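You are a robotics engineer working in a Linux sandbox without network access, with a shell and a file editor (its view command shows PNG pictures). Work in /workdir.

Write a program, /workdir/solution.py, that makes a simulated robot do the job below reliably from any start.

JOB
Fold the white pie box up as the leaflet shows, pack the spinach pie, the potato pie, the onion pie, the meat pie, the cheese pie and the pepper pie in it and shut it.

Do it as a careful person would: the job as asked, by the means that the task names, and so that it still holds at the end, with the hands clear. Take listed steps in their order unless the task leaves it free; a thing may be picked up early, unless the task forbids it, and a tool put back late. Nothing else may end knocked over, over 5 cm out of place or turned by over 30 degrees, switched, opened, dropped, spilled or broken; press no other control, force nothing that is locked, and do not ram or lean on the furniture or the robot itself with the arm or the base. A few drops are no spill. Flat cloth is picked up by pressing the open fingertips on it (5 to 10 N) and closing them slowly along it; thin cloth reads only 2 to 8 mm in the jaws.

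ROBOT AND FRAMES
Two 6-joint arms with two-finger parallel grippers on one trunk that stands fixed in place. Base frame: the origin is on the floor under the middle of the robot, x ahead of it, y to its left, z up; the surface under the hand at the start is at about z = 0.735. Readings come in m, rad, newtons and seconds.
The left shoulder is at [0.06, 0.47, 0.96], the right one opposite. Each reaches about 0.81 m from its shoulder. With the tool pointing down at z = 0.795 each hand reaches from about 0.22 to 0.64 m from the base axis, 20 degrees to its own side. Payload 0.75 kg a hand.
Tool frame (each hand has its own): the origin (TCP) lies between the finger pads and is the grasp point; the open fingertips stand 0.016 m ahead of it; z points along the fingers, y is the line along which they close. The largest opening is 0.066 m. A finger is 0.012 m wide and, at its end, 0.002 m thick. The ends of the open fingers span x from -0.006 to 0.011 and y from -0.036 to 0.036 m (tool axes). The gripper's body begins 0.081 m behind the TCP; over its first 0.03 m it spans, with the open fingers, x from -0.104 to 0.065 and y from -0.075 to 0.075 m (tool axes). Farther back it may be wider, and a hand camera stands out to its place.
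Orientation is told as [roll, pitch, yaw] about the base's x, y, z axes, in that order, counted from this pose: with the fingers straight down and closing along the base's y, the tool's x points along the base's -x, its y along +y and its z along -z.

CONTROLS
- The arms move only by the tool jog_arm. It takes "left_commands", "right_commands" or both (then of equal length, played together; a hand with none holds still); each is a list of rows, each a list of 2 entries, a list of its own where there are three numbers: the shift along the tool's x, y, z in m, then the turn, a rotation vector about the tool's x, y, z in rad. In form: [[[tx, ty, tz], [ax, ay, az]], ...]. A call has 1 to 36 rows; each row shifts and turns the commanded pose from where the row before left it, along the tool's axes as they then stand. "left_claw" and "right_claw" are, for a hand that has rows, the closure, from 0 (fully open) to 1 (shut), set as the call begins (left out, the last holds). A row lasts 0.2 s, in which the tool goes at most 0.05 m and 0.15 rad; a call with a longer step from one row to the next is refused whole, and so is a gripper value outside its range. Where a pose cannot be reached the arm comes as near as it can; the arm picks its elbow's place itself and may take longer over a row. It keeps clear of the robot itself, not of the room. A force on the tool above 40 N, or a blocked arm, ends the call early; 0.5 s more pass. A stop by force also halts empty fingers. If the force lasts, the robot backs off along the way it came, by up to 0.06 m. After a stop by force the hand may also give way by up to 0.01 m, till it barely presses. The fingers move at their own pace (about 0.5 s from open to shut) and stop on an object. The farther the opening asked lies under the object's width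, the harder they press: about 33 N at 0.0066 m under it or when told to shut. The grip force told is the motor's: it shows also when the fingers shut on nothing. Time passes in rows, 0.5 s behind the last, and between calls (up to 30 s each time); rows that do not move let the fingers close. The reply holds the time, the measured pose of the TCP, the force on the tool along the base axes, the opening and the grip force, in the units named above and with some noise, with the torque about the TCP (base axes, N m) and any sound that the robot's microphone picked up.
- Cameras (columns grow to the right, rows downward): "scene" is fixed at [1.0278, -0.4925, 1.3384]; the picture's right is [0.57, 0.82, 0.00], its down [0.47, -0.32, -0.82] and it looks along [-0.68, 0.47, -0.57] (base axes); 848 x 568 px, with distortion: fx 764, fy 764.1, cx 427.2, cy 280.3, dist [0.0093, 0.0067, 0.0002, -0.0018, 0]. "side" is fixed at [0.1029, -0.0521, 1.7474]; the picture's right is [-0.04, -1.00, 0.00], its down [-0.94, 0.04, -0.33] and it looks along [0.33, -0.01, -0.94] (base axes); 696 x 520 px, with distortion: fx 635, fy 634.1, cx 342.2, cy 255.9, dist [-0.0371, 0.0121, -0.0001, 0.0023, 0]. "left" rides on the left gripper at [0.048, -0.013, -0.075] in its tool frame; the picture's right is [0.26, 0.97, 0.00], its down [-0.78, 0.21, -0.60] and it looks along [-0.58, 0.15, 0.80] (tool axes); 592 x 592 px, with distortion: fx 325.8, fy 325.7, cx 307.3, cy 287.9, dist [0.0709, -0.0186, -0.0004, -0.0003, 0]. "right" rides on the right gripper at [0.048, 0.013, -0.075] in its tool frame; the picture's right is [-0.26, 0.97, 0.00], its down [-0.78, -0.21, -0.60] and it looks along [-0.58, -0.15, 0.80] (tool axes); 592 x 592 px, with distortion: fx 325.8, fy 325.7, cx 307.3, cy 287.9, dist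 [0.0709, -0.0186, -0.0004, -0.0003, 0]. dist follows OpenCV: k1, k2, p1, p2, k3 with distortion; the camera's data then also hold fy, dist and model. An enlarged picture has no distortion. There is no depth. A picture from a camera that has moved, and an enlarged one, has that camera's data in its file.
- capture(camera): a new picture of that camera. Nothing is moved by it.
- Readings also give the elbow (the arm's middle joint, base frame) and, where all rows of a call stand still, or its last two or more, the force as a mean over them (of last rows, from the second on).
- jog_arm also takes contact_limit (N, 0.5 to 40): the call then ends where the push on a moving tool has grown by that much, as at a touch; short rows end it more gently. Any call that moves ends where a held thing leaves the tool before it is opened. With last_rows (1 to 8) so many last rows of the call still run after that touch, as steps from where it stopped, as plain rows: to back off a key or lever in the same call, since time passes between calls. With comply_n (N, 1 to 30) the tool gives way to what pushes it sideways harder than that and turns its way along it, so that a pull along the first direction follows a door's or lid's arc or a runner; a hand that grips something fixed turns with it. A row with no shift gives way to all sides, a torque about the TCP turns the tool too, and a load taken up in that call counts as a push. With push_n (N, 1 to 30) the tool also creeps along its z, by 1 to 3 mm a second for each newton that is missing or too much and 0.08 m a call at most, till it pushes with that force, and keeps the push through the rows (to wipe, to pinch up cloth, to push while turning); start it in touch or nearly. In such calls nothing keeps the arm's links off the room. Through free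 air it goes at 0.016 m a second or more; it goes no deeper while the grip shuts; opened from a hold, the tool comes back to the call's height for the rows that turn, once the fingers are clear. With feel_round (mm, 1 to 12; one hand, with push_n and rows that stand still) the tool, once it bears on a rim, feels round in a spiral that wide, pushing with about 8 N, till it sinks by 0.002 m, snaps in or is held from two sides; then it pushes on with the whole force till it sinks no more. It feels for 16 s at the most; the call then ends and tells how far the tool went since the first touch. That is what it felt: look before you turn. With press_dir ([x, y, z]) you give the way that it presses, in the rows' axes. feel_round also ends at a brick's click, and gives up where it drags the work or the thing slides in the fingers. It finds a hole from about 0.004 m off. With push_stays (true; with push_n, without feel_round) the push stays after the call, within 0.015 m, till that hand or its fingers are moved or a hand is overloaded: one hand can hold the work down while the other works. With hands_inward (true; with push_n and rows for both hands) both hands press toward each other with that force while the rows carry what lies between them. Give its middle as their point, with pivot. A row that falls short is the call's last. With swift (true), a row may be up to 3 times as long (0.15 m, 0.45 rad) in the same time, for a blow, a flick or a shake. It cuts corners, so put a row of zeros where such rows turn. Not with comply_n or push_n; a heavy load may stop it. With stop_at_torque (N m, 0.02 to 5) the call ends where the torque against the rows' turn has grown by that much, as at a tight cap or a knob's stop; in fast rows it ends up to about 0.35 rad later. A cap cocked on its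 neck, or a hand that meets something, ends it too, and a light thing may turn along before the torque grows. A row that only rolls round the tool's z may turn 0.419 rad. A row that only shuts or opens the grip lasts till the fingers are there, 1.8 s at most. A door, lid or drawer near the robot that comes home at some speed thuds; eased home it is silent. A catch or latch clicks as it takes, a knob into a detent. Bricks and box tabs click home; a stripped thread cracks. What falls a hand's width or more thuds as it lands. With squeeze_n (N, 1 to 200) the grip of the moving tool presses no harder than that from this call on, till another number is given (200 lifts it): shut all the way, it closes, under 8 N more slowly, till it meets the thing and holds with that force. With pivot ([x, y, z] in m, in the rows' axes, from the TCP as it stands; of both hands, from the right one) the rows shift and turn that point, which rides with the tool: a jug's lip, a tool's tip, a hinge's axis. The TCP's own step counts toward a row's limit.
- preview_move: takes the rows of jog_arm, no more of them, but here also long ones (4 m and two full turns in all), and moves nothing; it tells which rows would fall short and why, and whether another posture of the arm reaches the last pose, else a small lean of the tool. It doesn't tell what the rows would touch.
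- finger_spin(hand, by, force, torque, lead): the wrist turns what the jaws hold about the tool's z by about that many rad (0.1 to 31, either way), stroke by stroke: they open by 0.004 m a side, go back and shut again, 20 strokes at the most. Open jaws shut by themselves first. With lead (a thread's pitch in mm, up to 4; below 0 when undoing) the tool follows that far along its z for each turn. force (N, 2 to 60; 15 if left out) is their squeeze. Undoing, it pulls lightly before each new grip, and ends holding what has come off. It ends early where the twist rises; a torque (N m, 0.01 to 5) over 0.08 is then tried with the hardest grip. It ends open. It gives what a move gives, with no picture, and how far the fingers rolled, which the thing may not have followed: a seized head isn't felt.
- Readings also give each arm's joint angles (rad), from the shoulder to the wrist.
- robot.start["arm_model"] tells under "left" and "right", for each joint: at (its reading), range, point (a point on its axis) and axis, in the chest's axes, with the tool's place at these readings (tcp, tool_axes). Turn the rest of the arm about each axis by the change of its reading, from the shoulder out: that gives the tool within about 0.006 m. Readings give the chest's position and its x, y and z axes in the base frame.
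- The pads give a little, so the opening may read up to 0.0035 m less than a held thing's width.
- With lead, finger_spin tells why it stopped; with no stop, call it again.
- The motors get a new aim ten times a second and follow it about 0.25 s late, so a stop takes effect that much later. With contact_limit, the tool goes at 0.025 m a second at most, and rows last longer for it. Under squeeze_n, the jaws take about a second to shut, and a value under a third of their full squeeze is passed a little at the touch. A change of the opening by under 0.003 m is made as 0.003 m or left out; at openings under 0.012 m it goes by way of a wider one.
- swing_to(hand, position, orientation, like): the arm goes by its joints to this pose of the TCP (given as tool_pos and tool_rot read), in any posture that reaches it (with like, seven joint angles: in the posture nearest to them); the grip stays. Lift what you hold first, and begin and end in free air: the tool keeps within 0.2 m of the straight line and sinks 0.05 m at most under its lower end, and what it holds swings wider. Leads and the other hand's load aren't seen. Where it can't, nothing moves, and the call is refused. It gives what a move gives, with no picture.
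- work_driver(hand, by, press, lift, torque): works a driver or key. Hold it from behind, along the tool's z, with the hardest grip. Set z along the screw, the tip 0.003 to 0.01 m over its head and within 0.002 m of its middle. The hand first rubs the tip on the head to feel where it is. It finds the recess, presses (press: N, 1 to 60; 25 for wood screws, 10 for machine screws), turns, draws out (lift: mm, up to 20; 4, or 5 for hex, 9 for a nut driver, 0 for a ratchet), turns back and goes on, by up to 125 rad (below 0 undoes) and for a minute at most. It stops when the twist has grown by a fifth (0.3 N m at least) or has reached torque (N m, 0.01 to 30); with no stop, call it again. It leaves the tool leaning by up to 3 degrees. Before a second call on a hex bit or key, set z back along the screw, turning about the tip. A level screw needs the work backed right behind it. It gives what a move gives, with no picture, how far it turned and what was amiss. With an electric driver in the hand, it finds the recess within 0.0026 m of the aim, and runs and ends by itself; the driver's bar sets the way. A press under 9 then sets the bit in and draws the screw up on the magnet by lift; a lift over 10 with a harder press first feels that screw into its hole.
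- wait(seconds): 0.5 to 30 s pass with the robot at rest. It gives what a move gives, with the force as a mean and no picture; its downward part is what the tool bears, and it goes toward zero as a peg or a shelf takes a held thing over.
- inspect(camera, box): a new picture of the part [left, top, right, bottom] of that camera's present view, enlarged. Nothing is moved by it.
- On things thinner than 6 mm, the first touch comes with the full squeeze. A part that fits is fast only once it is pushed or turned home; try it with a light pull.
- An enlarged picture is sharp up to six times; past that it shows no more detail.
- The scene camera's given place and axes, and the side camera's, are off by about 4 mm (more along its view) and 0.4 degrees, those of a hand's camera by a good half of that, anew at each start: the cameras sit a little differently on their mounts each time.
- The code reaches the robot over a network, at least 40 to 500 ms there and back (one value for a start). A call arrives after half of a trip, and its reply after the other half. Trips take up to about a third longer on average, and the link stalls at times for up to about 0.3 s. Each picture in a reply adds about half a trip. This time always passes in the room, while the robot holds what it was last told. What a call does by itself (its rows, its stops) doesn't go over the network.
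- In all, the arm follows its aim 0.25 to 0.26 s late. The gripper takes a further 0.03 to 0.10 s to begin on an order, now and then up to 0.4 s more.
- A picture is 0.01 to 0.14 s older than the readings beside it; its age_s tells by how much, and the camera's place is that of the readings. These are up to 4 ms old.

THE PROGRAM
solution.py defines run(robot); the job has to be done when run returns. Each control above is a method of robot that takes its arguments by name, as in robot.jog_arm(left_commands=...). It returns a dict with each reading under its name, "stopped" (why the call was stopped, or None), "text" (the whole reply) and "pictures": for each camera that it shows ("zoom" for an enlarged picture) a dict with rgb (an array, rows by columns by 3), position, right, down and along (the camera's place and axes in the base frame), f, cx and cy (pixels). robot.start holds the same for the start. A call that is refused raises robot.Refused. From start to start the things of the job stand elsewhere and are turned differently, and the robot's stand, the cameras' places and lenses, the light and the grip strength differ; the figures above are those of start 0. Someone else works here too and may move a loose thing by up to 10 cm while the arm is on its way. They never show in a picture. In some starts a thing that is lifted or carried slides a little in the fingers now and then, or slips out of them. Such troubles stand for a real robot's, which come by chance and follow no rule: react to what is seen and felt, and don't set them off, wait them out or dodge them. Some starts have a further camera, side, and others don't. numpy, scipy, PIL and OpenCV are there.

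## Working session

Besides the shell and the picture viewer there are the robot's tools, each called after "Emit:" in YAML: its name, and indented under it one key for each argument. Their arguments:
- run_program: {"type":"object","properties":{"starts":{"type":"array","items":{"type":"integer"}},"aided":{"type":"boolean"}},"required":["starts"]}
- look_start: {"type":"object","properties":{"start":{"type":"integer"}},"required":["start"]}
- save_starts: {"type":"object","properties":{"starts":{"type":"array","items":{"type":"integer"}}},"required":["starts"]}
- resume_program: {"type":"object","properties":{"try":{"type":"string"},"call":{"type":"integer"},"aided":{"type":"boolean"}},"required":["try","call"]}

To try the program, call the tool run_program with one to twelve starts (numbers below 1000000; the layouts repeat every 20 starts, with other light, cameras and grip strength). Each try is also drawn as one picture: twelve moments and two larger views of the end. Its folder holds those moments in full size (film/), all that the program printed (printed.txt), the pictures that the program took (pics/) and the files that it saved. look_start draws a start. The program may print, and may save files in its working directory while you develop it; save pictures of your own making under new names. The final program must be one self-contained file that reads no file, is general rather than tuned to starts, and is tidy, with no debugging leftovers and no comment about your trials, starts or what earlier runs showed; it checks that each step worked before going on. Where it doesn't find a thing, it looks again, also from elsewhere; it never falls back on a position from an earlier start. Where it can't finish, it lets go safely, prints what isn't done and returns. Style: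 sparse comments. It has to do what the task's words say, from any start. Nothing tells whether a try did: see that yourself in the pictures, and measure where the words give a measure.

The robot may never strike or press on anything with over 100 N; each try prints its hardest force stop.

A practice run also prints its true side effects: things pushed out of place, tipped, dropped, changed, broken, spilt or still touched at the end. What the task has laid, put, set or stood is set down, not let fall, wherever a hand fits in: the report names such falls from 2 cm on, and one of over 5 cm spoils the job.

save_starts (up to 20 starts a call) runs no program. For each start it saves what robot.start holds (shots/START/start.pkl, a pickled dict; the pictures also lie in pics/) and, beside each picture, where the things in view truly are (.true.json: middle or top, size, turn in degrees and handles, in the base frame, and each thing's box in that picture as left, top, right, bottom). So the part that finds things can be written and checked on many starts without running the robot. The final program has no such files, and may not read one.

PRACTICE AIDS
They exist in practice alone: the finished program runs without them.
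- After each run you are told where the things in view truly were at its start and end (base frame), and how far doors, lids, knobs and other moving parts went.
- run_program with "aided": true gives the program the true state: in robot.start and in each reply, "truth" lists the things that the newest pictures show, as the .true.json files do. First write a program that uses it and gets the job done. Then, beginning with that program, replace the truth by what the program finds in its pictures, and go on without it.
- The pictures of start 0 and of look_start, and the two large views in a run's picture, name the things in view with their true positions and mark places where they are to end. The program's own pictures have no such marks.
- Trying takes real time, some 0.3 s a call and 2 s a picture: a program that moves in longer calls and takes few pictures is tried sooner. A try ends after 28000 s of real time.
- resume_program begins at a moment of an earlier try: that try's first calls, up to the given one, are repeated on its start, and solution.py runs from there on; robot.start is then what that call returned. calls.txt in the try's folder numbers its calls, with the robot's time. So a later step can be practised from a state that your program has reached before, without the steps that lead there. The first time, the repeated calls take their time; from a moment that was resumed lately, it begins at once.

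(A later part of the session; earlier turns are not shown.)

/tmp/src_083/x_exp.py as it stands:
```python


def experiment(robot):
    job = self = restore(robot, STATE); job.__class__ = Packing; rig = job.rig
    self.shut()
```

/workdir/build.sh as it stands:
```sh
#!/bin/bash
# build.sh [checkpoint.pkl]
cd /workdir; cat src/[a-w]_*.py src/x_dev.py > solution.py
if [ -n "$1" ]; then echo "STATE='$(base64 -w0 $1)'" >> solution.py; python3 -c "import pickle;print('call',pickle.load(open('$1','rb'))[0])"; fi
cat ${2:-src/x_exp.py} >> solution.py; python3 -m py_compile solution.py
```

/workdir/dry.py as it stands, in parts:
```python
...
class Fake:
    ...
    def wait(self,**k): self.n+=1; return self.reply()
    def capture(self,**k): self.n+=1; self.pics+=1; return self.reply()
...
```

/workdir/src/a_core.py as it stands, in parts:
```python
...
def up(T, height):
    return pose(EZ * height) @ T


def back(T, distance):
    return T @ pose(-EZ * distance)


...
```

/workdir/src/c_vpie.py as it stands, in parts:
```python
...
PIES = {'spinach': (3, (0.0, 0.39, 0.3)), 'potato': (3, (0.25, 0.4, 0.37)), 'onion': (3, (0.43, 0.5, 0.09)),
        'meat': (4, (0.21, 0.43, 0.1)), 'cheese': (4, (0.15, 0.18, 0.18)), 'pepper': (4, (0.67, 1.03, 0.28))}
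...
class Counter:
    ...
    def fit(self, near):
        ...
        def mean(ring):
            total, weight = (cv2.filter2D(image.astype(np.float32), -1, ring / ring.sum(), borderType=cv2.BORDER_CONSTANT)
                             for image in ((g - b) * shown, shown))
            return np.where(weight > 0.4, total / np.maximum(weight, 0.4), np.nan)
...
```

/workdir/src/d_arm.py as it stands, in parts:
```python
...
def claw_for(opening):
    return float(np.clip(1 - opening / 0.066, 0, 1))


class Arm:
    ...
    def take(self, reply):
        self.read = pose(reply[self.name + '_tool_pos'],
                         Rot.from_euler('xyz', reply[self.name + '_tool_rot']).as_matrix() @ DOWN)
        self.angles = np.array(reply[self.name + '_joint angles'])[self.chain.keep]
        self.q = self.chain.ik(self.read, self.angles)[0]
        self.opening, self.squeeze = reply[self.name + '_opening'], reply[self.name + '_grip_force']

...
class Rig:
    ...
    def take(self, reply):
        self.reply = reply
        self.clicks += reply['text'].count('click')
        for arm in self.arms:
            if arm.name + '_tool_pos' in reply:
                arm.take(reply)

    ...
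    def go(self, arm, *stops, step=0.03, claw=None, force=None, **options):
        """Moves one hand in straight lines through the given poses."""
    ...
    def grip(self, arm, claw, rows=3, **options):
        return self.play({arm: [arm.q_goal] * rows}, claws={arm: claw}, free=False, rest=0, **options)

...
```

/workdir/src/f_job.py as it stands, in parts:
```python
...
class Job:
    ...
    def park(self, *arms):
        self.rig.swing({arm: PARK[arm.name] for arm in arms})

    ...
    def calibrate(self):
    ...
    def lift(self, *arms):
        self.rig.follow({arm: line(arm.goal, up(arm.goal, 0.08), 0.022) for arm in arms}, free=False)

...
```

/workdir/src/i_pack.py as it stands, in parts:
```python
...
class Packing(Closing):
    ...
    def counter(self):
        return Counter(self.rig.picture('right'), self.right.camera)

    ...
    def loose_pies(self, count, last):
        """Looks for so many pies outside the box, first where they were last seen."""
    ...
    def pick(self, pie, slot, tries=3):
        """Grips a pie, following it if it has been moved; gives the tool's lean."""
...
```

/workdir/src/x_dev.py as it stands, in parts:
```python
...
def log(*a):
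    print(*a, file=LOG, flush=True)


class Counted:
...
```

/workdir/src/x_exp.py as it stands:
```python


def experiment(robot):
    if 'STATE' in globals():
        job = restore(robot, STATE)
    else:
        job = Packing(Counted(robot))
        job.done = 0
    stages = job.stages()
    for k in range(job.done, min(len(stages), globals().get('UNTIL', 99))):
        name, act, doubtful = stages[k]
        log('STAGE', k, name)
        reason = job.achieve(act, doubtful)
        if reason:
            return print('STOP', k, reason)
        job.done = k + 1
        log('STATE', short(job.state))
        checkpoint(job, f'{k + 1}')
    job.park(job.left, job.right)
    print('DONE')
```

```bash
cd /workdir; cat runs/098_start116/log.txt | cut -c1-220; for s in 119 51; do echo == $s; grep -v '^pies\|^weed\|^cal\|^ \[' runs/097_start$s/log.txt | cut -c1-330; done
```

```text
look 535 r 1208 0.92 CHG x=0 y=1 yaw=-0 ERR x=3 y=-1 yaw=0
hook 0.0144 [  2 -91  38]
hook 0.0176 [  0 -90  34]
@ 553 up 0.0176 | x=388 y=-6 yaw=-2 lip=70 lid=64 wing+=97 top=78 ear-=90 front=90 inner=101 ear+=90
@ 557 lid 82 | x=391 y=-10 yaw=-2 lip=99 lid=78 wing+=97 wing-=96 top=78 ear-=90 front=90 inner=101 ear+=90
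@ 564 pressed | x=391 y=-9 yaw=-2 lip=89 lid=91 wing-=96 top=78 ear-=90 side-=90 front=90 inner=101 ear+=90
@ 567 off | x=391 y=-8 yaw=-2 lip=87 lid=93 wing-=96 top=78 ear-=90 side-=90 front=90 inner=101 ear+=90
look 572 r 1029 0.80 CHG x=3 y=-1 yaw=-0 ERR x=2 y=-1 yaw=0
STATE x=394 y=-10 yaw=-1 front=90 top=80 inner=100 back=90 lid=92 lip=88 side+=89 ear+=90 heel+=93 wing+=97 side-=92 ear-=90 heel-=93 wing-=96
== 119
left 7 x=392 y=63 yaw=7
right 7 x=387 y=60 yaw=6
scene 320 0.96
side 725 0.94
['stopped', 'text', 'every row is in reach', 'truth', 'pictures']
  n=1 1.7:53.0/0.1 3.0:32.4/0.2 4.5:11.2/0.0 5.8:0.0/4.5
  n=2 1.6:49.5/0.1 3.0:28.6/0.1 4.3:5.5/0.0
  n=3 1.6:51.0/0.2 3.0:30.1/0.1 4.4:8.3/0.1
[{'name': 'meat pie', 'centre': [0.383, -0.322, 0.75], 'size': [0.044, 0.044, 0.022], 'yaw': -100.0, 'tilt': 0, 'foot_top_z': [0.739, 0.761], 'n': 56}]
spinach
  n=1 1.6:51.0/0.0 2.9:44.5/1.2 4.3:44.5/1.0 5.7:44.5/1.1
  n=1 1.1:55.5/0.1 2.4:46.0/9.5 3.8:39.5/10.2 5.1:39.2/2.3
  n=2 1.9:47.9/3.1 3.3:43.6/1.1 4.7:43.6/1.3
  n=2 1.7:47.7/3.8 3.1:43.3/1.8 4.5:43.3/1.8
potato
  n=3 1.6:51.0/0.1 2.9:42.3/1.9 4.2:42.3/2.3
  n=3 1.3:54.1/0.0 2.6:42.5/3.3 4.0:42.3/2.6
  n=4 1.6:51.0/0.0 2.9:41.1/7.9 4.3:37.8/1.4
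  n=4 1.5:49.9/0.1 2.9:40.0/9.1 4.3:37.2/4.4
onion
  n=5 1.8:48.0/0.0 3.2:42.0/2.3 4.6:40.8/2.7
  n=5 1.1:55.9/0.0 2.4:43.5/6.2 3.8:40.9/4.0
  n=5 1.6:49.7/0.0 3.1:41.8/3.5 4.4:41.6/2.4
meat
  n=1.5 1.8:44.3/0.1 3.2:39.0/1.8 4.5:37.3/3.4 5.9:37.3/3.2
  n=1.5 1.5:51.2/0.0 2.8:41.1/0.1 4.1:38.4/2.4 5.5:38.4/1.8
  n=2 1.7:48.2/0.1 3.1:39.0/1.8 4.4:39.0/1.6
  n=2 2.3:42.7/4.5 3.7:37.5/2.7
cheese
  n=3 1.6:49.6/0.1 2.9:38.1/3.3 4.5:38.0/3.0
  n=3 1.2:53.0/0.0 2.5:40.1/8.0 4.0:38.1/2.0
  n=4 1.7:48.1/0.0 3.1:38.5/0.5 4.4:34.0/1.2
  n=4 1.1:55.5/0.1 2.4:40.5/7.5 3.8:33.5/7.5
pepper
  n=5 1.7:48.2/0.0 3.2:38.0/6.4 4.6:37.0/3.2
  n=5 1.6:49.0/0.1 3.0:38.0/4.7 4.3:35.5/5.3
  n=5 2.1:42.7/4.7 3.4:36.3/2.4 4.8:35.6/5.0
[{'name': 'pepper pie', 'centre': [0.541, -0.332, 0.75], 'size': [0.044, 0.044, 0.022], 'yaw': -81.0, 'tilt': 0, 'foot_top_z': [0.739, 0.761], 'n': 197}]
== 51
left 7 x=386 y=37 yaw=-19
right 7 x=380 y=33 yaw=-20
scene 690 0.98
side 654 0.94
['stopped', 'text', 'every row is in reach', 'truth', 'pictures']
  n=1 1.3:50.2/0.1 2.4:33.1/0.1 3.4:18.0/0.0 4.5:0.3/0.0 5.7:0.3/0.1
  n=2 1.2:48.1/0.0 2.3:33.1/0.0 3.3:18.0/0.0 4.4:0.3/0.1
  n=3 1.2:50.2/0.1 2.3:33.1/0.1 3.3:18.0/0.2 4.5:0.0/0.0
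[{'name': 'meat pie', 'centre': [0.463, -0.329, 0.75], 'size': [0.044, 0.044, 0.022], 'yaw': -94.0, 'tilt': 0, 'foot_top_z': [0.739, 0.761], 'n': 63}]
spinach
  n=1 1.3:49.9/0.2 2.4:44.7/1.7 3.4:44.7/1.5 4.5:44.7/1.9 5.5:44.7/1.7
  n=1 1.2:49.6/0.1 2.3:47.0/0.5 3.3:47.0/0.4 4.4:47.0/0.8 5.4:47.0/0.2
  n=2 0.9:56.0/0.1 1.9:46.1/5.4 2.9:42.0/0.4 4.0:41.8/3.6
  n=2 1.4:47.8/3.4 2.5:42.9/7.8 3.5:40.9/2.5 4.6:41.5/3.8
potato
  n=3 1.3:51.0/0.0 2.3:43.8/0.1 3.4:41.5/10.0 4.4:40.0/3.5
  n=3 1.2:49.0/0.0 2.3:43.8/0.7 3.3:40.3/0.9 4.4:40.9/4.5
  n=4 0.8:57.4/0.1 1.8:45.5/6.6 2.9:40.9/0.8 3.9:41.2/3.7
  n=4 1.1:51.0/0.1 2.1:43.2/4.2 3.2:40.6/1.7 4.2:41.5/4.1
onion
  n=5 1.3:48.1/0.0 2.4:43.2/4.0 3.4:41.8/3.3 4.5:41.5/3.8
  n=5 1.6:46.4/4.3 2.7:42.3/3.2 3.7:41.5/3.0
  n=5 1.4:49.0/0.0 2.4:42.6/1.7 3.5:41.5/3.6 4.5:41.5/3.8
meat
  n=1.5 1.6:43.8/0.6 2.6:41.2/1.3 3.7:41.2/1.0 4.7:41.2/1.2
  n=1.5 1.3:51.0/0.0 2.4:42.3/0.9 3.4:38.3/2.7 4.4:38.6/3.4 5.6:38.6/3.1
  n=2 0.7:56.5/0.0 1.8:42.6/2.5 2.9:38.6/7.8 3.9:37.7/3.5
  n=2 1.3:53.1/0.0 2.4:41.8/1.6 3.4:37.7/6.4 4.5:38.0/3.7
cheese
  n=3 1.2:48.4/0.0 2.3:40.0/3.7 3.3:39.4/2.3 4.4:39.4/2.2
  n=3 1.3:48.1/0.1 2.4:39.4/2.7 3.4:39.4/2.7 4.6:39.4/2.1
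  n=4 1.4:48.1/0.0 2.4:40.6/0.1 3.5:38.3/3.0 4.5:38.3/2.5
  n=4 1.2:51.0/0.1 2.3:40.6/2.6 3.3:37.4/7.6 4.4:37.4/4.2
pepper
  n=5 0.9:54.8/0.0 2.0:42.9/6.1 3.0:38.6/4.1 4.1:38.6/4.3
  n=5 0.9:55.4/0.0 1.9:42.0/2.4 3.0:38.6/4.0 4.1:38.6/3.2
  n=5 0.9:55.7/0.1 1.9:42.0/3.3 3.0:38.6/3.5 4.0:38.6/3.2
[{'name': 'pepper pie', 'centre': [0.623, -0.324, 0.75], 'size': [0.044, 0.044, 0.022], 'yaw': -76.0, 'tilt': 0, 'foot_top_z': [0.739, 0.761], 'n': 221}]
```

```bash
cd /workdir; cat > /tmp/expg.py <<'E'


class Tracing(Packing):
    def trace(self, tag, secs):
        r, out = self.rig.robot, []
        rep = self.rig.reply
        t0 = rep['t']
        while True:
            out.append((rep['t'] - t0, rep['right_opening'] * 1000, rep['right_grip_force']))
            if rep['t'] - t0 > secs:
                break
            rep = r.capture(camera='right')
        self.rig.take(rep)
        log(tag, ' '.join('%.2f:%.1f/%.1f' % o for o in out))

    def cmd(self, claw, n):
        arm = self.right
        self.sign = -getattr(self, 'sign', 1)
        self.rig.go(arm, up(arm.goal, 0.0002 * self.sign), claw=claw, squeeze_n=n, rest=0, free=False)

    def nip(self):
        rig, arm = self.rig, self.right
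        for kind, n in self.variants:
            if kind == 'shut':
                self.cmd(1, n)
                self.trace(f'shut {n}', 3.2)
            elif kind == 'pos':
                self.cmd(claw_for(0.0415), n)
                self.trace(f'pos {n}', 2.5)
            else:
                rig.grip(arm, claw_for(0.051), squeeze_n=200)
                for o in (0.0478, 0.0446, 0.0414):
                    self.cmd(claw_for(o), n)
                    self.trace(f'step {o} {n}', 0.6)
            rig.go(arm, up(arm.goal, 0.0001), claw=0, squeeze_n=200, rest=3, free=False)


def experiment(robot):
    job = Tracing(Counted(robot))
    rig, arm = job.rig, job.right
    job.calibrate()
    job.park(job.left)
    job.state['y'] += 0.1
    job.state['yaw'] = 0
    pies = sorted(job.loose_pies(6, []), key=lambda p: list(PIES).index(p.name))
    for pie, v in zip(pies, ([('shut', 1), ('shut', 3), ('shut', 2)], [('pos', 3), ('pos', 200)], [('step', 200), ('step', 3)])):
        job.variants = v
        log(pie.name)
        try:
            job.pick(pie, 3)
        except Trouble as t:
            log('TROUBLE', t)
        job.lift(arm)
    print('DONE')
E
./build.sh "" /tmp/expg.py
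```

```text
(no output)
```

Emit:
run_program:
  starts: [116]

```text
start 116: the program ran to its end; ended at 89 s after 54 calls; force stops 0; side effects: spinach pie is still touched; picture: runs/099_start116/film.png
truly, at the start (base frame, m): white pie box middle [0.497, 0.028, 0.736], turned -12.0 degrees; spinach pie middle [0.359, -0.248, 0.75], turned -96.0 degrees; white pie box inside top [0.498, 0.03, 0.738], turned -12.0 degrees; potato pie middle [0.439, -0.25, 0.75], turned -87.0 degrees; onion pie middle [0.519, -0.251, 0.75], turned -78.0 degrees; meat pie middle [0.361, -0.329, 0.75], turned -96.0 degrees; cheese pie middle [0.441, -0.329, 0.75], turned -87.0 degrees; pepper pie middle [0.521, -0.33, 0.75], turned -78.0 degrees; pierced wind cover middle [0.432, -0.455, 0.77], turned -90.0 degrees; baking tray middle [0.442, -0.289, 0.739], turned -90.0 degrees; bowl grommet middle [0.337, -0.45, 0.755], turned -90.0 degrees; brass shaft sleeve middle [0.332, -0.53, 0.775], turned -90.0 degrees; white pie box left front ear middle [0.361, -0.066, 0.736], turned to 0.0 degrees (shut 90.0, open 0.0); clay pipe bowl middle [0.412, -0.555, 0.772], turned -90.0 degrees; white pie box left side middle [0.387, 0.052, 0.736], turned to 0.0 degrees (shut 90.0, open 0.0); ash plate middle [0.542, -0.535, 0.751], turned -90.0 degrees
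truly, at the end (base frame, m): white pie box middle [0.497, 0.028, 0.736], turned -12.0 degrees; spinach pie middle [0.359, -0.248, 0.75], turned -96.0 degrees; white pie box inside top [0.498, 0.03, 0.738], turned -12.0 degrees; potato pie middle [0.439, -0.25, 0.75], turned -87.0 degrees; onion pie middle [0.519, -0.251, 0.75], turned -78.0 degrees; meat pie middle [0.361, -0.329, 0.75], turned -96.0 degrees; cheese pie middle [0.441, -0.329, 0.75], turned -87.0 degrees; pepper pie middle [0.521, -0.33, 0.75], turned -78.0 degrees; baking tray middle [0.442, -0.289, 0.739], turned -90.0 degrees; white pie box inner wall middle [0.462, -0.136, 0.736], turned to 0.0 degrees (shut 90.0, open 0.0); white pie box wall top middle [0.467, -0.112, 0.736], turned to 0.0 degrees (shut 90.0, open 0.0); white pie box left front ear middle [0.361, -0.066, 0.736], turned to 0.0 degrees (shut 90.0, open 0.0); white pie box front wall middle [0.472, -0.088, 0.736], turned to -0.0 degrees (shut 90.0, open 0.0); bowl grommet middle [0.337, -0.45, 0.755], turned -90.0 degrees; pierced wind cover middle [0.432, -0.455, 0.77], turned -90.0 degrees; white pie box right front ear middle [0.582, -0.114, 0.736], turned to 0.0 degrees (shut 90.0, open 0.0)
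truly, parts that move: white pie box left front ear turns from 90 (shut) to 0 (open) degrees: 0 at the start, 0 to 0 on the way, 0 at the end; white pie box left side turns from 90 (shut) to 0 (open) degrees: 0 at the start, 0 to 0 on the way, 0 at the end; white pie box front wall turns from 90 (shut) to 0 (open) degrees: -0 at the start, -0 to -0 on the way, -0 at the end; white pie box wall top turns from 90 (shut) to 0 (open) degrees: 0 at the start, 0 to 0 on the way, 0 at the end; white pie box inner wall turns from 90 (shut) to 0 (open) degrees: 0 at the start, 0 to 0 on the way, 0 at the end; white pie box left back ear turns from 90 (shut) to 0 (open) degrees: 0 at the start, 0 to 0 on the way, 0 at the end; white pie box back wall turns from 90 (shut) to 0 (open) degrees: -0 at the start, -0 to -0 on the way, -0 at the end; white pie box left lid wing turns from 90 (shut) to 0 (open) degrees: 0 at the start, 0 to 0 on the way, 0 at the end
EXC
```

```bash
cd /workdir && tail -8 runs/099_start116/log.txt | cut -c1-200; tail -5 runs/099_start116/calls.txt
```

```text
  File "solution.py", line 2146, in nip
    self.trace(f'shut {n}', 3.2)
    ~~~~~~~~~~^^^^^^^^^^^^^^^^^^
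  File "solution.py", line 2129, in trace
    out.append((rep['t'] - t0, rep['right_opening'] * 1000, rep['right_grip_force']))
                ~~~^^^^^
KeyError: 't'

50 85.3 s capture
51 87.3 s jog_arm
52 88.2 s jog_arm
53 89.0 s jog_arm
54 89.0 s capture
```

```bash
cd /workdir; cat > /tmp/expg.py <<'E'


class Tracing(Packing):
    def nip(self):
        rig, arm, out = self.rig, self.right, []
        tri = self.corners == 3
        def note():
            out.append(f'{arm.opening * 1000:.1f}/{arm.squeeze:.1f}')
        if self.variant == 0:
            rig.grip(arm, 1, squeeze_n=2, rows=6)
            for _ in range(4):
                note()
                rig.take(rig.robot.wait(seconds=0.5))
        else:
            first = 0.053 if tri else 0.048
            rig.grip(arm, claw_for(first), squeeze_n=200, rows=2)
            note()
            rig.grip(arm, claw_for(first - (0.010 if self.variant == 1 else 0.0135) - 0.0005 * (not tri) * -1), rows=2)
            note()
            rig.take(rig.robot.wait(seconds=0.5))
        note()
        start = arm.goal
        rig.go(arm, up(start, 0.015), step=0.008, rest=0, free=False)
        note()
        rig.go(arm, start, step=0.005)
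        note()
        log('  v', self.variant, 'tri' if tri else 'sq', *out)
        rig.grip(arm, claw_for(arm.opening + 0.017), squeeze_n=200)


def experiment(robot):
    job = Tracing(Counted(robot))
    rig, arm = job.rig, job.right
    job.calibrate()
    job.park(job.left)
    job.state['y'] += 0.1
    job.state['yaw'] = 0
    shift = int(robot.start['left_tool_pos'][0] * 1e4)
    pies = sorted(job.loose_pies(6, []), key=lambda p: list(PIES).index(p.name))
    for k, pie in enumerate(pies):
        job.variant, job.corners = (k + shift) % 3, pie.corners
        log(pie.name, job.variant)
        print(pie.name[:3], job.variant, end='; ')
        for j in range(6):
            try:
                job.pick(pie, 3)
                rig.go(arm, back(arm.goal, 0.03), back(arm.goal, 0.075), step=0.015, claw=0)
                pie = job.counter().fit(pie.place)
            except Trouble as t:
                log('TROUBLE', t)
                job.lift(arm)
        job.lift(arm)
    print('DONE')
E
./build.sh "" /tmp/expg.py
```

```text
(no output)
```

Emit:
run_program:
  starts: [77,51,108,119,105,116]
  aided: true

```text
start 77: the program ran to its end; ended at 834 s after 583 calls; force stops 0; side effects: spinach pie broken; potato pie broken; meat pie broken; cheese pie broken; picture: runs/100_start77/film.png
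truly, at the start (base frame, m): white pie box middle [0.437, 0.036, 0.736], turned 23.0 degrees; spinach pie middle [0.403, -0.239, 0.75], turned -98.0 degrees; white pie box inside top [0.437, 0.038, 0.738], turned 23.0 degrees; potato pie middle [0.483, -0.242, 0.75], turned -89.0 degrees; onion pie middle [0.563, -0.246, 0.75], turned -80.0 degrees; meat pie middle [0.403, -0.319, 0.75], turned -98.0 degrees; cheese pie middle [0.483, -0.322, 0.75], turned -89.0 degrees; pepper pie middle [0.563, -0.326, 0.75], turned -80.0 degrees; white pie box left side middle [0.333, -0.008, 0.736], turned to 0.0 degrees (shut 90.0, open 0.0); white pie box left back ear middle [0.288, 0.101, 0.736], turned to 0.0 degrees (shut 90.0, open 0.0); white pie box back wall middle [0.392, 0.145, 0.736], turned to -0.0 degrees (shut 90.0, open 0.0); white pie box left front ear middle [0.379, -0.119, 0.736], turned to 0.0 degrees (shut 90.0, open 0.0); white pie box front wall middle [0.483, -0.073, 0.736], turned to -0.0 degrees (shut 90.0, open 0.0); bowl grommet middle [0.337, -0.45, 0.755], turned -90.0 degrees; white pie box wall top middle [0.492, -0.096, 0.736], turned to 0.0 degrees (shut 90.0, open 0.0); pierced wind cover middle [0.432, -0.455, 0.77], turned -90.0 degrees
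truly, at the end (base frame, m): white pie box middle [0.437, 0.036, 0.736], turned 23.0 degrees; spinach pie middle [0.409, -0.235, 0.75], turned -100.0 degrees; white pie box inside top [0.437, 0.038, 0.738], turned 23.0 degrees; potato pie middle [0.479, -0.242, 0.75], turned -91.0 degrees; onion pie middle [0.563, -0.246, 0.75], turned -79.0 degrees; meat pie middle [0.407, -0.321, 0.75], turned -103.0 degrees; cheese pie middle [0.482, -0.322, 0.75], turned -90.0 degrees; pepper pie middle [0.563, -0.329, 0.75], turned -81.0 degrees; baking tray middle [0.485, -0.283, 0.739], turned -92.0 degrees; pierced wind cover middle [0.432, -0.455, 0.77], turned -90.0 degrees; white pie box lid flap middle [0.307, 0.35, 0.736], turned to 0.0 degrees (shut 90.0, open 0.0); ash plate middle [0.542, -0.535, 0.751], turned -90.0 degrees; white pie box lid middle [0.348, 0.249, 0.736], turned to 0.0 degrees (shut 90.0, open 0.0); white pie box right lid wing middle [0.443, 0.292, 0.736], turned to 0.0 degrees (shut 90.0, open 0.0); white pie box inner wall middle [0.502, -0.119, 0.736], turned to 0.0 degrees (shut 90.0, open 0.0); clay pipe bowl middle [0.412, -0.555, 0.772], turned -90.0 degrees
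truly, parts that move: white pie box left side turns from 90 (shut) to 0 (open) degrees: 0 at the start, 0 to 0 on the way, 0 at the end; white pie box left back ear turns from 90 (shut) to 0 (open) degrees: 0 at the start, 0 to 0 on the way, 0 at the end; white pie box back wall turns from 90 (shut) to 0 (open) degrees: -0 at the start, -0 to -0 on the way, -0 at the end; white pie box left front ear turns from 90 (shut) to 0 (open) degrees: 0 at the start, 0 to 0 on the way, 0 at the end; white pie box front wall turns from 90 (shut) to 0 (open) degrees: -0 at the start, -0 to -0 on the way, -0 at the end; white pie box wall top turns from 90 (shut) to 0 (open) degrees: 0 at the start, 0 to 0 on the way, 0 at the end; white pie box inner wall turns from 90 (shut) to 0 (open) degrees: 0 at the start, 0 to 0 on the way, 0 at the end; white pie box right side turns from 90 (shut) to 0 (open) degrees: 0 at the start, 0 to 0 on the way, 0 at the end
spi 1; pot 2; oni 0; mea 1; che 2; pep 0; DONE

start 51: the program ran to its end; ended at 645 s after 562 calls; force stops 0; side effects: pepper pie broken; picture: runs/100_start51/film.png
truly, at the start (base frame, m): white pie box middle [0.386, 0.034, 0.736], turned -20.0 degrees; spinach pie middle [0.457, -0.249, 0.75], turned -94.0 degrees; white pie box inside top [0.386, 0.036, 0.738], turned -20.0 degrees; potato pie middle [0.537, -0.247, 0.75], turned -85.0 degrees; onion pie middle [0.617, -0.245, 0.75], turned -76.0 degrees; meat pie middle [0.463, -0.329, 0.75], turned -94.0 degrees; cheese pie middle [0.543, -0.327, 0.75], turned -85.0 degrees; pepper pie middle [0.623, -0.324, 0.75], turned -76.0 degrees; pierced wind cover middle [0.382, -0.455, 0.77], turned -90.0 degrees; clay pipe bowl middle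 [0.362, -0.555, 0.772], turned -90.0 degrees; bowl grommet middle [0.287, -0.45, 0.755], turned -90.0 degrees; brass shaft sleeve middle [0.282, -0.53, 0.775], turned -90.0 degrees; ash plate middle [0.492, -0.535, 0.751], turned -90.0 degrees; baking tray middle [0.542, -0.287, 0.739], turned -88.0 degrees; white pie box left side middle [0.279, 0.072, 0.736], turned to 0.0 degrees (shut 90.0, open 0.0); white pie box left front ear middle [0.239, -0.041, 0.736], turned to -0.0 degrees (shut 90.0, open 0.0)
truly, at the end (base frame, m): white pie box middle [0.386, 0.034, 0.736], turned -20.0 degrees; spinach pie middle [0.454, -0.248, 0.75], turned -91.0 degrees; white pie box inside top [0.386, 0.036, 0.738], turned -20.0 degrees; potato pie middle [0.537, -0.246, 0.75], turned -84.0 degrees; onion pie middle [0.615, -0.247, 0.75], turned -77.0 degrees; meat pie middle [0.464, -0.326, 0.75], turned -94.0 degrees; cheese pie middle [0.549, -0.325, 0.75], turned -84.0 degrees; pepper pie middle [0.622, -0.323, 0.75], turned -76.0 degrees; baking tray middle [0.542, -0.287, 0.739], turned -88.0 degrees; white pie box left lid wing middle [0.367, 0.29, 0.736], turned to 0.0 degrees (shut 90.0, open 0.0); white pie box lid flap middle [0.5, 0.354, 0.736], turned to 0.0 degrees (shut 90.0, open 0.0); white pie box lid middle [0.463, 0.252, 0.736], turned to 0.0 degrees (shut 90.0, open 0.0); white pie box left back ear middle [0.319, 0.183, 0.736], turned to 0.0 degrees (shut 90.0, open 0.0); ash plate middle [0.492, -0.535, 0.751], turned -90.0 degrees; pierced wind cover middle [0.382, -0.455, 0.77], turned -90.0 degrees; white pie box back wall middle [0.425, 0.145, 0.736], turned to -0.0 degrees (shut 90.0, open 0.0)
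truly, parts that move: white pie box left side turns from 90 (shut) to 0 (open) degrees: 0 at the start, 0 to 0 on the way, 0 at the end; white pie box left front ear turns from 90 (shut) to 0 (open) degrees: -0 at the start, -0 to -0 on the way, -0 at the end; white pie box inner wall turns from 90 (shut) to 0 (open) degrees: 0 at the start, 0 to 0 on the way, 0 at the end; white pie box left back ear turns from 90 (shut) to 0 (open) degrees: 0 at the start, 0 to 0 on the way, 0 at the end; white pie box back wall turns from 90 (shut) to 0 (open) degrees: -0 at the start, -0 to -0 on the way, -0 at the end; white pie box front wall turns from 90 (shut) to 0 (open) degrees: -0 at the start, -0 to -0 on the way, -0 at the end; white pie box wall top turns from 90 (shut) to 0 (open) degrees: 0 at the start, 0 to 0 on the way, 0 at the end; white pie box right side turns from 90 (shut) to 0 (open) degrees: 0 at the start, 0 to 0 on the way, 0 at the end
spi 0; pot 1; oni 2; mea 0; che 1; pep 2; DONE

start 108: the program ran to its end; ended at 763 s after 610 calls; force stops 0; side effects: spinach pie broken; meat pie broken; picture: runs/100_start108/film.png
truly, at the start (base frame, m): white pie box middle [0.461, 0.099, 0.736], turned -17.0 degrees; spinach pie middle [0.37, -0.204, 0.75], turned -95.0 degrees; white pie box inside top [0.461, 0.101, 0.738], turned -17.0 degrees; potato pie middle [0.45, -0.204, 0.75], turned -86.0 degrees; onion pie middle [0.53, -0.203, 0.75], turned -77.0 degrees; meat pie middle [0.374, -0.285, 0.75], turned -95.0 degrees; cheese pie middle [0.454, -0.284, 0.75], turned -86.0 degrees; pepper pie middle [0.534, -0.283, 0.75], turned -77.0 degrees; white pie box left front ear middle [0.318, 0.017, 0.736], turned to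 0.0 degrees (shut 90.0, open 0.0); white pie box left side middle [0.352, 0.132, 0.736], turned to 0.0 degrees (shut 90.0, open 0.0); white pie box front wall middle [0.427, -0.014, 0.736], turned to -0.0 degrees (shut 90.0, open 0.0); white pie box wall top middle [0.419, -0.038, 0.736], turned to 0.0 degrees (shut 90.0, open 0.0); white pie box inner wall middle [0.412, -0.061, 0.736], turned to 0.0 degrees (shut 90.0, open 0.0); white pie box left back ear middle [0.386, 0.245, 0.736], turned to 0.0 degrees (shut 90.0, open 0.0); white pie box back wall middle [0.495, 0.213, 0.736], turned to -0.0 degrees (shut 90.0, open 0.0); bowl grommet middle [0.387, -0.4, 0.755], turned -90.0 degrees
truly, at the end (base frame, m): white pie box middle [0.461, 0.099, 0.736], turned -17.0 degrees; spinach pie middle [0.372, -0.203, 0.75], turned -92.0 degrees; white pie box inside top [0.461, 0.101, 0.738], turned -17.0 degrees; potato pie middle [0.451, -0.201, 0.75], turned -87.0 degrees; onion pie middle [0.53, -0.201, 0.75], turned -77.0 degrees; meat pie middle [0.375, -0.289, 0.75], turned -103.0 degrees; cheese pie middle [0.459, -0.281, 0.75], turned -80.0 degrees; pepper pie middle [0.545, -0.276, 0.75], turned -76.0 degrees; pierced wind cover middle [0.482, -0.405, 0.77], turned -90.0 degrees; baking tray middle [0.454, -0.244, 0.739], turned -89.0 degrees; ash plate middle [0.592, -0.485, 0.751], turned -90.0 degrees; bowl grommet middle [0.387, -0.4, 0.755], turned -90.0 degrees; clay pipe bowl middle [0.462, -0.505, 0.772], turned -90.0 degrees; white pie box left lid wing middle [0.428, 0.354, 0.736], turned to 0.0 degrees (shut 90.0, open 0.0); brass shaft sleeve middle [0.382, -0.48, 0.775], turned -90.0 degrees; white pie box left back ear middle [0.386, 0.245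, 0.736], turned to 0.0 degrees (shut 90.0, open 0.0)
truly, parts that move: white pie box left front ear turns from 90 (shut) to 0 (open) degrees: 0 at the start, 0 to 0 on the way, 0 at the end; white pie box left side turns from 90 (shut) to 0 (open) degrees: 0 at the start, 0 to 0 on the way, 0 at the end; white pie box front wall turns from 90 (shut) to 0 (open) degrees: -0 at the start, -0 to -0 on the way, -0 at the end; white pie box wall top turns from 90 (shut) to 0 (open) degrees: 0 at the start, 0 to 0 on the way, 0 at the end; white pie box inner wall turns from 90 (shut) to 0 (open) degrees: 0 at the start, 0 to 0 on the way, 0 at the end; white pie box left back ear turns from 90 (shut) to 0 (open) degrees: 0 at the start, 0 to 0 on the way, 0 at the end; white pie box back wall turns from 90 (shut) to 0 (open) degrees: -0 at the start, -0 to -0 on the way, -0 at the end; white pie box left lid wing turns from 90 (shut) to 0 (open) degrees: 0 at the start, 0 to 0 on the way, 0 at the end
spi 2; pot 0; oni 1; mea 2; che 0; pep 1; DONE

start 119: the program ran to its end; ended at 889 s after 595 calls; force stops 0; side effects: onion pie broken; cheese pie broken; pepper pie broken; picture: runs/100_start119/film.png
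truly, at the start (base frame, m): white pie box middle [0.389, 0.064, 0.736], turned 6.0 degrees; spinach pie middle [0.385, -0.241, 0.75], turned -100.0 degrees; white pie box inside top [0.388, 0.066, 0.738], turned 6.0 degrees; potato pie middle [0.464, -0.247, 0.75], turned -91.0 degrees; onion pie middle [0.544, -0.253, 0.75], turned -82.0 degrees; meat pie middle [0.383, -0.322, 0.75], turned -100.0 degrees; cheese pie middle [0.463, -0.327, 0.75], turned -91.0 degrees; pepper pie middle [0.542, -0.333, 0.75], turned -82.0 degrees; white pie box left side middle [0.276, 0.052, 0.736], turned to 0.0 degrees (shut 90.0, open 0.0); white pie box front wall middle [0.401, -0.054, 0.736], turned to -0.0 degrees (shut 90.0, open 0.0); white pie box left front ear middle [0.289, -0.068, 0.736], turned to -0.0 degrees (shut 90.0, open 0.0); white pie box wall top middle [0.404, -0.079, 0.736], turned to 0.0 degrees (shut 90.0, open 0.0); white pie box inner wall middle [0.406, -0.103, 0.736], turned to 0.0 degrees (shut 90.0, open 0.0); white pie box right side middle [0.501, 0.076, 0.736], turned to 0.0 degrees (shut 90.0, open 0.0); white pie box back wall middle [0.376, 0.181, 0.736], turned to -0.0 degrees (shut 90.0, open 0.0); white pie box left back ear middle [0.264, 0.169, 0.736], turned to 0.0 degrees (shut 90.0, open 0.0)
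truly, at the end (base frame, m): white pie box middle [0.389, 0.064, 0.736], turned 6.0 degrees; spinach pie middle [0.386, -0.237, 0.75], turned -101.0 degrees; white pie box inside top [0.388, 0.066, 0.738], turned 6.0 degrees; potato pie middle [0.472, -0.248, 0.75], turned -92.0 degrees; onion pie middle [0.551, -0.261, 0.75], turned -83.0 degrees; meat pie middle [0.391, -0.322, 0.75], turned -99.0 degrees; cheese pie middle [0.468, -0.326, 0.75], turned -89.0 degrees; pepper pie middle [0.543, -0.331, 0.75], turned -82.0 degrees; white pie box lid flap middle [0.352, 0.402, 0.736], turned to 0.0 degrees (shut 90.0, open 0.0); white pie box lid middle [0.364, 0.294, 0.736], turned to 0.0 degrees (shut 90.0, open 0.0); white pie box left lid wing middle [0.26, 0.286, 0.736], turned to 0.0 degrees (shut 90.0, open 0.0); baking tray middle [0.465, -0.287, 0.739], turned -94.0 degrees; pierced wind cover middle [0.432, -0.455, 0.77], turned -90.0 degrees; white pie box right lid wing middle [0.467, 0.308, 0.736], turned to 0.0 degrees (shut 90.0, open 0.0); white pie box back wall middle [0.376, 0.181, 0.736], turned to -0.0 degrees (shut 90.0, open 0.0); ash plate middle [0.542, -0.535, 0.751], turned -90.0 degrees
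truly, parts that move: white pie box left side turns from 90 (shut) to 0 (open) degrees: 0 at the start, 0 to 0 on the way, 0 at the end; white pie box front wall turns from 90 (shut) to 0 (open) degrees: -0 at the start, -0 to -0 on the way, -0 at the end; white pie box left front ear turns from 90 (shut) to 0 (open) degrees: -0 at the start, -0 to -0 on the way, -0 at the end; white pie box wall top turns from 90 (shut) to 0 (open) degrees: 0 at the start, 0 to 0 on the way, 0 at the end; white pie box inner wall turns from 90 (shut) to 0 (open) degrees: 0 at the start, 0 to 0 on the way, 0 at the end; white pie box right side turns from 90 (shut) to 0 (open) degrees: 0 at the start, 0 to 0 on the way, 0 at the end; white pie box back wall turns from 90 (shut) to 0 (open) degrees: -0 at the start, -0 to -0 on the way, -0 at the end; white pie box left back ear turns from 90 (shut) to 0 (open) degrees: 0 at the start, 0 to 0 on the way, 0 at the end
spi 0; pot 1; oni 2; mea 0; che 1; pep 2; DONE

start 105: the program ran to its end; ended at 754 s after 613 calls; force stops 0; side effects: spinach pie broken; meat pie broken; pepper pie broken; picture: runs/100_start105/film.png
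truly, at the start (base frame, m): white pie box middle [0.354, -0.029, 0.736], turned -10.0 degrees; spinach pie middle [0.272, -0.287, 0.75], turned -95.0 degrees; white pie box inside top [0.354, -0.027, 0.738], turned -10.0 degrees; potato pie middle [0.352, -0.286, 0.75], turned -86.0 degrees; onion pie middle [0.432, -0.285, 0.75], turned -77.0 degrees; meat pie middle [0.277, -0.367, 0.75], turned -95.0 degrees; cheese pie middle [0.357, -0.366, 0.75], turned -86.0 degrees; pepper pie middle [0.437, -0.365, 0.75], turned -77.0 degrees; white pie box left side middle [0.243, -0.009, 0.736], turned to 0.0 degrees (shut 90.0, open 0.0); white pie box left front ear middle [0.222, -0.127, 0.736], turned to 0.0 degrees (shut 90.0, open 0.0); white pie box front wall middle [0.333, -0.145, 0.736], turned to -0.0 degrees (shut 90.0, open 0.0); white pie box wall top middle [0.329, -0.17, 0.736], turned to 0.0 degrees (shut 90.0, open 0.0); white pie box inner wall middle [0.324, -0.194, 0.736], turned to 0.0 degrees (shut 90.0, open 0.0); white pie box left back ear middle [0.264, 0.107, 0.736], turned to 0.0 degrees (shut 90.0, open 0.0); white pie box back wall middle [0.375, 0.087, 0.736], turned to -0.0 degrees (shut 90.0, open 0.0); white pie box right side middle [0.465, -0.049, 0.736], turned to 0.0 degrees (shut 90.0, open 0.0)
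truly, at the end (base frame, m): white pie box middle [0.354, -0.029, 0.736], turned -10.0 degrees; spinach pie middle [0.281, -0.281, 0.75], turned -101.0 degrees; white pie box inside top [0.354, -0.027, 0.738], turned -10.0 degrees; potato pie middle [0.357, -0.286, 0.75], turned -87.0 degrees; onion pie middle [0.437, -0.287, 0.75], turned -76.0 degrees; meat pie middle [0.282, -0.368, 0.75], turned -103.0 degrees; cheese pie middle [0.362, -0.36, 0.75], turned -81.0 degrees; pepper pie middle [0.447, -0.361, 0.75], turned -84.0 degrees; pierced wind cover middle [0.382, -0.505, 0.77], turned -90.0 degrees; baking tray middle [0.356, -0.325, 0.739], turned -89.0 degrees; bowl grommet middle [0.287, -0.5, 0.755], turned -90.0 degrees; ash plate middle [0.492, -0.585, 0.751], turned -90.0 degrees; clay pipe bowl middle [0.362, -0.605, 0.772], turned -90.0 degrees; white pie box lid flap middle [0.414, 0.306, 0.736], turned to 0.0 degrees (shut 90.0, open 0.0); brass shaft sleeve middle [0.282, -0.58, 0.775], turned -90.0 degrees; white pie box right front ear middle [0.444, -0.167, 0.736], turned to 0.0 degrees (shut 90.0, open 0.0)
truly, parts that move: white pie box left side turns from 90 (shut) to 0 (open) degrees: 0 at the start, 0 to 0 on the way, 0 at the end; white pie box left front ear turns from 90 (shut) to 0 (open) degrees: 0 at the start, 0 to 0 on the way, 0 at the end; white pie box front wall turns from 90 (shut) to 0 (open) degrees: -0 at the start, -0 to -0 on the way, -0 at the end; white pie box wall top turns from 90 (shut) to 0 (open) degrees: 0 at the start, 0 to 0 on the way, 0 at the end; white pie box inner wall turns from 90 (shut) to 0 (open) degrees: 0 at the start, 0 to 0 on the way, 0 at the end; white pie box left back ear turns from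 90 (shut) to 0 (open) degrees: 0 at the start, 0 to 0 on the way, 0 at the end; white pie box back wall turns from 90 (shut) to 0 (open) degrees: -0 at the start, -0 to -0 on the way, -0 at the end; white pie box right side turns from 90 (shut) to 0 (open) degrees: 0 at the start, 0 to 0 on the way, 0 at the end
spi 2; pot 0; oni 1; mea 2; che 0; pep 1; DONE

start 116: the program ran to its end; ended at 662 s after 570 calls; force stops 0; side effects: onion pie broken; cheese pie broken; picture: runs/100_start116/film.png
truly, at the start (base frame, m): white pie box middle [0.497, 0.028, 0.736], turned -12.0 degrees; spinach pie middle [0.359, -0.248, 0.75], turned -96.0 degrees; white pie box inside top [0.498, 0.03, 0.738], turned -12.0 degrees; potato pie middle [0.439, -0.25, 0.75], turned -87.0 degrees; onion pie middle [0.519, -0.251, 0.75], turned -78.0 degrees; meat pie middle [0.361, -0.329, 0.75], turned -96.0 degrees; cheese pie middle [0.441, -0.329, 0.75], turned -87.0 degrees; pepper pie middle [0.521, -0.33, 0.75], turned -78.0 degrees; pierced wind cover middle [0.432, -0.455, 0.77], turned -90.0 degrees; baking tray middle [0.442, -0.289, 0.739], turned -90.0 degrees; bowl grommet middle [0.337, -0.45, 0.755], turned -90.0 degrees; brass shaft sleeve middle [0.332, -0.53, 0.775], turned -90.0 degrees; white pie box left front ear middle [0.361, -0.066, 0.736], turned to 0.0 degrees (shut 90.0, open 0.0); clay pipe bowl middle [0.412, -0.555, 0.772], turned -90.0 degrees; white pie box left side middle [0.387, 0.052, 0.736], turned to 0.0 degrees (shut 90.0, open 0.0); ash plate middle [0.542, -0.535, 0.751], turned -90.0 degrees
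truly, at the end (base frame, m): white pie box middle [0.497, 0.028, 0.736], turned -12.0 degrees; spinach pie middle [0.361, -0.249, 0.75], turned -97.0 degrees; white pie box inside top [0.498, 0.03, 0.738], turned -12.0 degrees; potato pie middle [0.437, -0.248, 0.75], turned -86.0 degrees; onion pie middle [0.521, -0.251, 0.75], turned -74.0 degrees; meat pie middle [0.363, -0.329, 0.75], turned -96.0 degrees; cheese pie middle [0.446, -0.332, 0.75], turned -100.0 degrees; pepper pie middle [0.509, -0.302, 0.75], turned -78.0 degrees; pierced wind cover middle [0.432, -0.455, 0.77], turned -90.0 degrees; baking tray middle [0.442, -0.289, 0.739], turned -91.0 degrees; white pie box left lid wing middle [0.446, 0.279, 0.736], turned to 0.0 degrees (shut 90.0, open 0.0); ash plate middle [0.542, -0.535, 0.751], turned -90.0 degrees; clay pipe bowl middle [0.412, -0.555, 0.772], turned -90.0 degrees; bowl grommet middle [0.337, -0.45, 0.755], turned -90.0 degrees; white pie box left back ear middle [0.412, 0.167, 0.736], turned to 0.0 degrees (shut 90.0, open 0.0); brass shaft sleeve middle [0.332, -0.53, 0.775], turned -90.0 degrees
truly, parts that move: white pie box left front ear turns from 90 (shut) to 0 (open) degrees: 0 at the start, 0 to 0 on the way, 0 at the end; white pie box left side turns from 90 (shut) to 0 (open) degrees: 0 at the start, 0 to 0 on the way, 0 at the end; white pie box front wall turns from 90 (shut) to 0 (open) degrees: -0 at the start, -0 to -0 on the way, -0 at the end; white pie box wall top turns from 90 (shut) to 0 (open) degrees: 0 at the start, 0 to 0 on the way, 0 at the end; white pie box inner wall turns from 90 (shut) to 0 (open) degrees: 0 at the start, 0 to 0 on the way, 0 at the end; white pie box left back ear turns from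 90 (shut) to 0 (open) degrees: 0 at the start, 0 to 0 on the way, 0 at the end; white pie box back wall turns from 90 (shut) to 0 (open) degrees: -0 at the start, -0 to -0 on the way, -0 at the end; white pie box left lid wing turns from 90 (shut) to 0 (open) degrees: 0 at the start, 0 to 0 on the way, 0 at the end
spi 0; pot 1; oni 2; mea 0; che 1; pep 2; DONE
```

```bash
cd /workdir
python3 - <<'E'
import glob,re,numpy as np
for v in '012':
  for sh in ('tri','sq'):
    rows=[]
    for f in sorted(glob.glob('/workdir/runs/100_*/log.txt')):
        for l in open(f):
            if l.startswith(f'  v {v} {sh}'):
                rows.append([[float(x) for x in p.split('/')] for p in l.split()[3:]])
    a=np.array(rows)
    print(v,sh,len(a),'open mean',a[...,0].mean(0).round(1),'min',a[...,0].min(0),'max',a[...,0].max(0),'\n   force mean',a[...,1].mean(0).round(1),'max',a[...,1].max(0),'min',a[...,1].min(0))
    if v=='0': print('   final',np.sort(a[:,-1,0]))
E
grep -c "STOPPED" runs/100_*/log.txt; grep -h "TROUBLE" runs/100_*/log.txt | sort | uniq -c
```

```text
0 tri 36 open mean [45.8 42.3 41.7 41.9 41.9 41.8 41.8] min [39.  38.  37.8 38.6 38.6 38.6 38.6] max [47.5 46.1 46.1 46.1 46.1 45.8 45.6] 
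   force mean [4.  4.  2.8 2.9 2.8 2.7 2.8] max [ 8.2 11.   8.3  4.6  4.5  4.6  5. ] min [0.9 0.1 0.1 0.9 1.  0.3 0.8]
   final [38.6 38.7 39.1 39.4 39.6 40.  40.3 40.7 40.8 41.  41.2 41.3 41.4 41.5
 41.5 41.8 41.8 41.8 41.8 41.8 41.8 41.8 41.8 42.  42.  42.  42.  43.5
 43.5 43.7 43.8 43.9 44.3 44.4 44.7 45.6]
0 sq 36 open mean [42.7 38.5 37.2 37.5 37.6 37.6 37.6] min [36.2 36.  33.6 33.6 33.6 34.1 34.1] max [43.8 40.8 40.  40.  40.  40.  40. ] 
   force mean [3.3 4.  3.6 3.  3.2 3.  3.1] max [8.3 7.9 9.7 4.8 5.2 5.  5. ] min [0.  0.  0.3 1.2 1.6 1.  1.5]
   final [34.1 34.1 35.2 35.6 36.2 36.7 36.8 37.  37.1 37.1 37.3 37.3 37.4 37.4
 37.4 37.4 37.4 37.5 37.6 37.7 37.8 37.8 37.8 37.8 38.  38.1 38.6 38.7
 38.9 38.9 39.  39.  39.1 39.4 39.6 40. ]
1 tri 36 open mean [52.9 42.4 42.4 42.5 42.5] min [52.5 41.  41.  41.3 41.3] max [53.3 43.5 43.5 43.5 43.5] 
   force mean [0.1 1.9 2.  1.8 1.9] max [1.1 3.9 3.8 3.3 3.3] min [0.  0.7 0.6 0.  0.1]
1 sq 36 open mean [47.9 38.1 38.1 38.1 38. ] min [47.5 36.5 36.7 36.7 36.7] max [48.2 39.6 39.2 39.  39. ] 
   force mean [0.1 1.9 1.9 1.9 1.8] max [0.4 4.6 4.9 4.7 4.8] min [0.  0.  0.  0.1 0. ]
2 tri 36 open mean [52.9 39.5 39.5 39.4 39.3] min [52.5 37.8 37.9 37.8 33.9] max [53.2 40.6 40.5 40.5 40.8] 
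   force mean [0.1 3.  2.6 2.3 2.9] max [ 0.4  7.7  7.1  6.  10.1] min [0.  0.4 0.1 0.1 0.1]
2 sq 13 open mean [47.9 34.8 35.  34.9 35. ] min [47.5 32.8 33.8 33.5 33.5] max [48.2 35.5 35.6 35.5 35.5] 
   force mean [0.1 3.2 1.9 1.7 1.9] max [ 0.2 22.4  3.8  3.6  4. ] min [0.  0.1 0.1 0.1 0.9]
runs/100_start105/log.txt:21
runs/100_start108/log.txt:16
runs/100_start116/log.txt:15
runs/100_start119/log.txt:23
runs/100_start51/log.txt:6
runs/100_start77/log.txt:28
     23 TROUBLE a pie is not where it was
```

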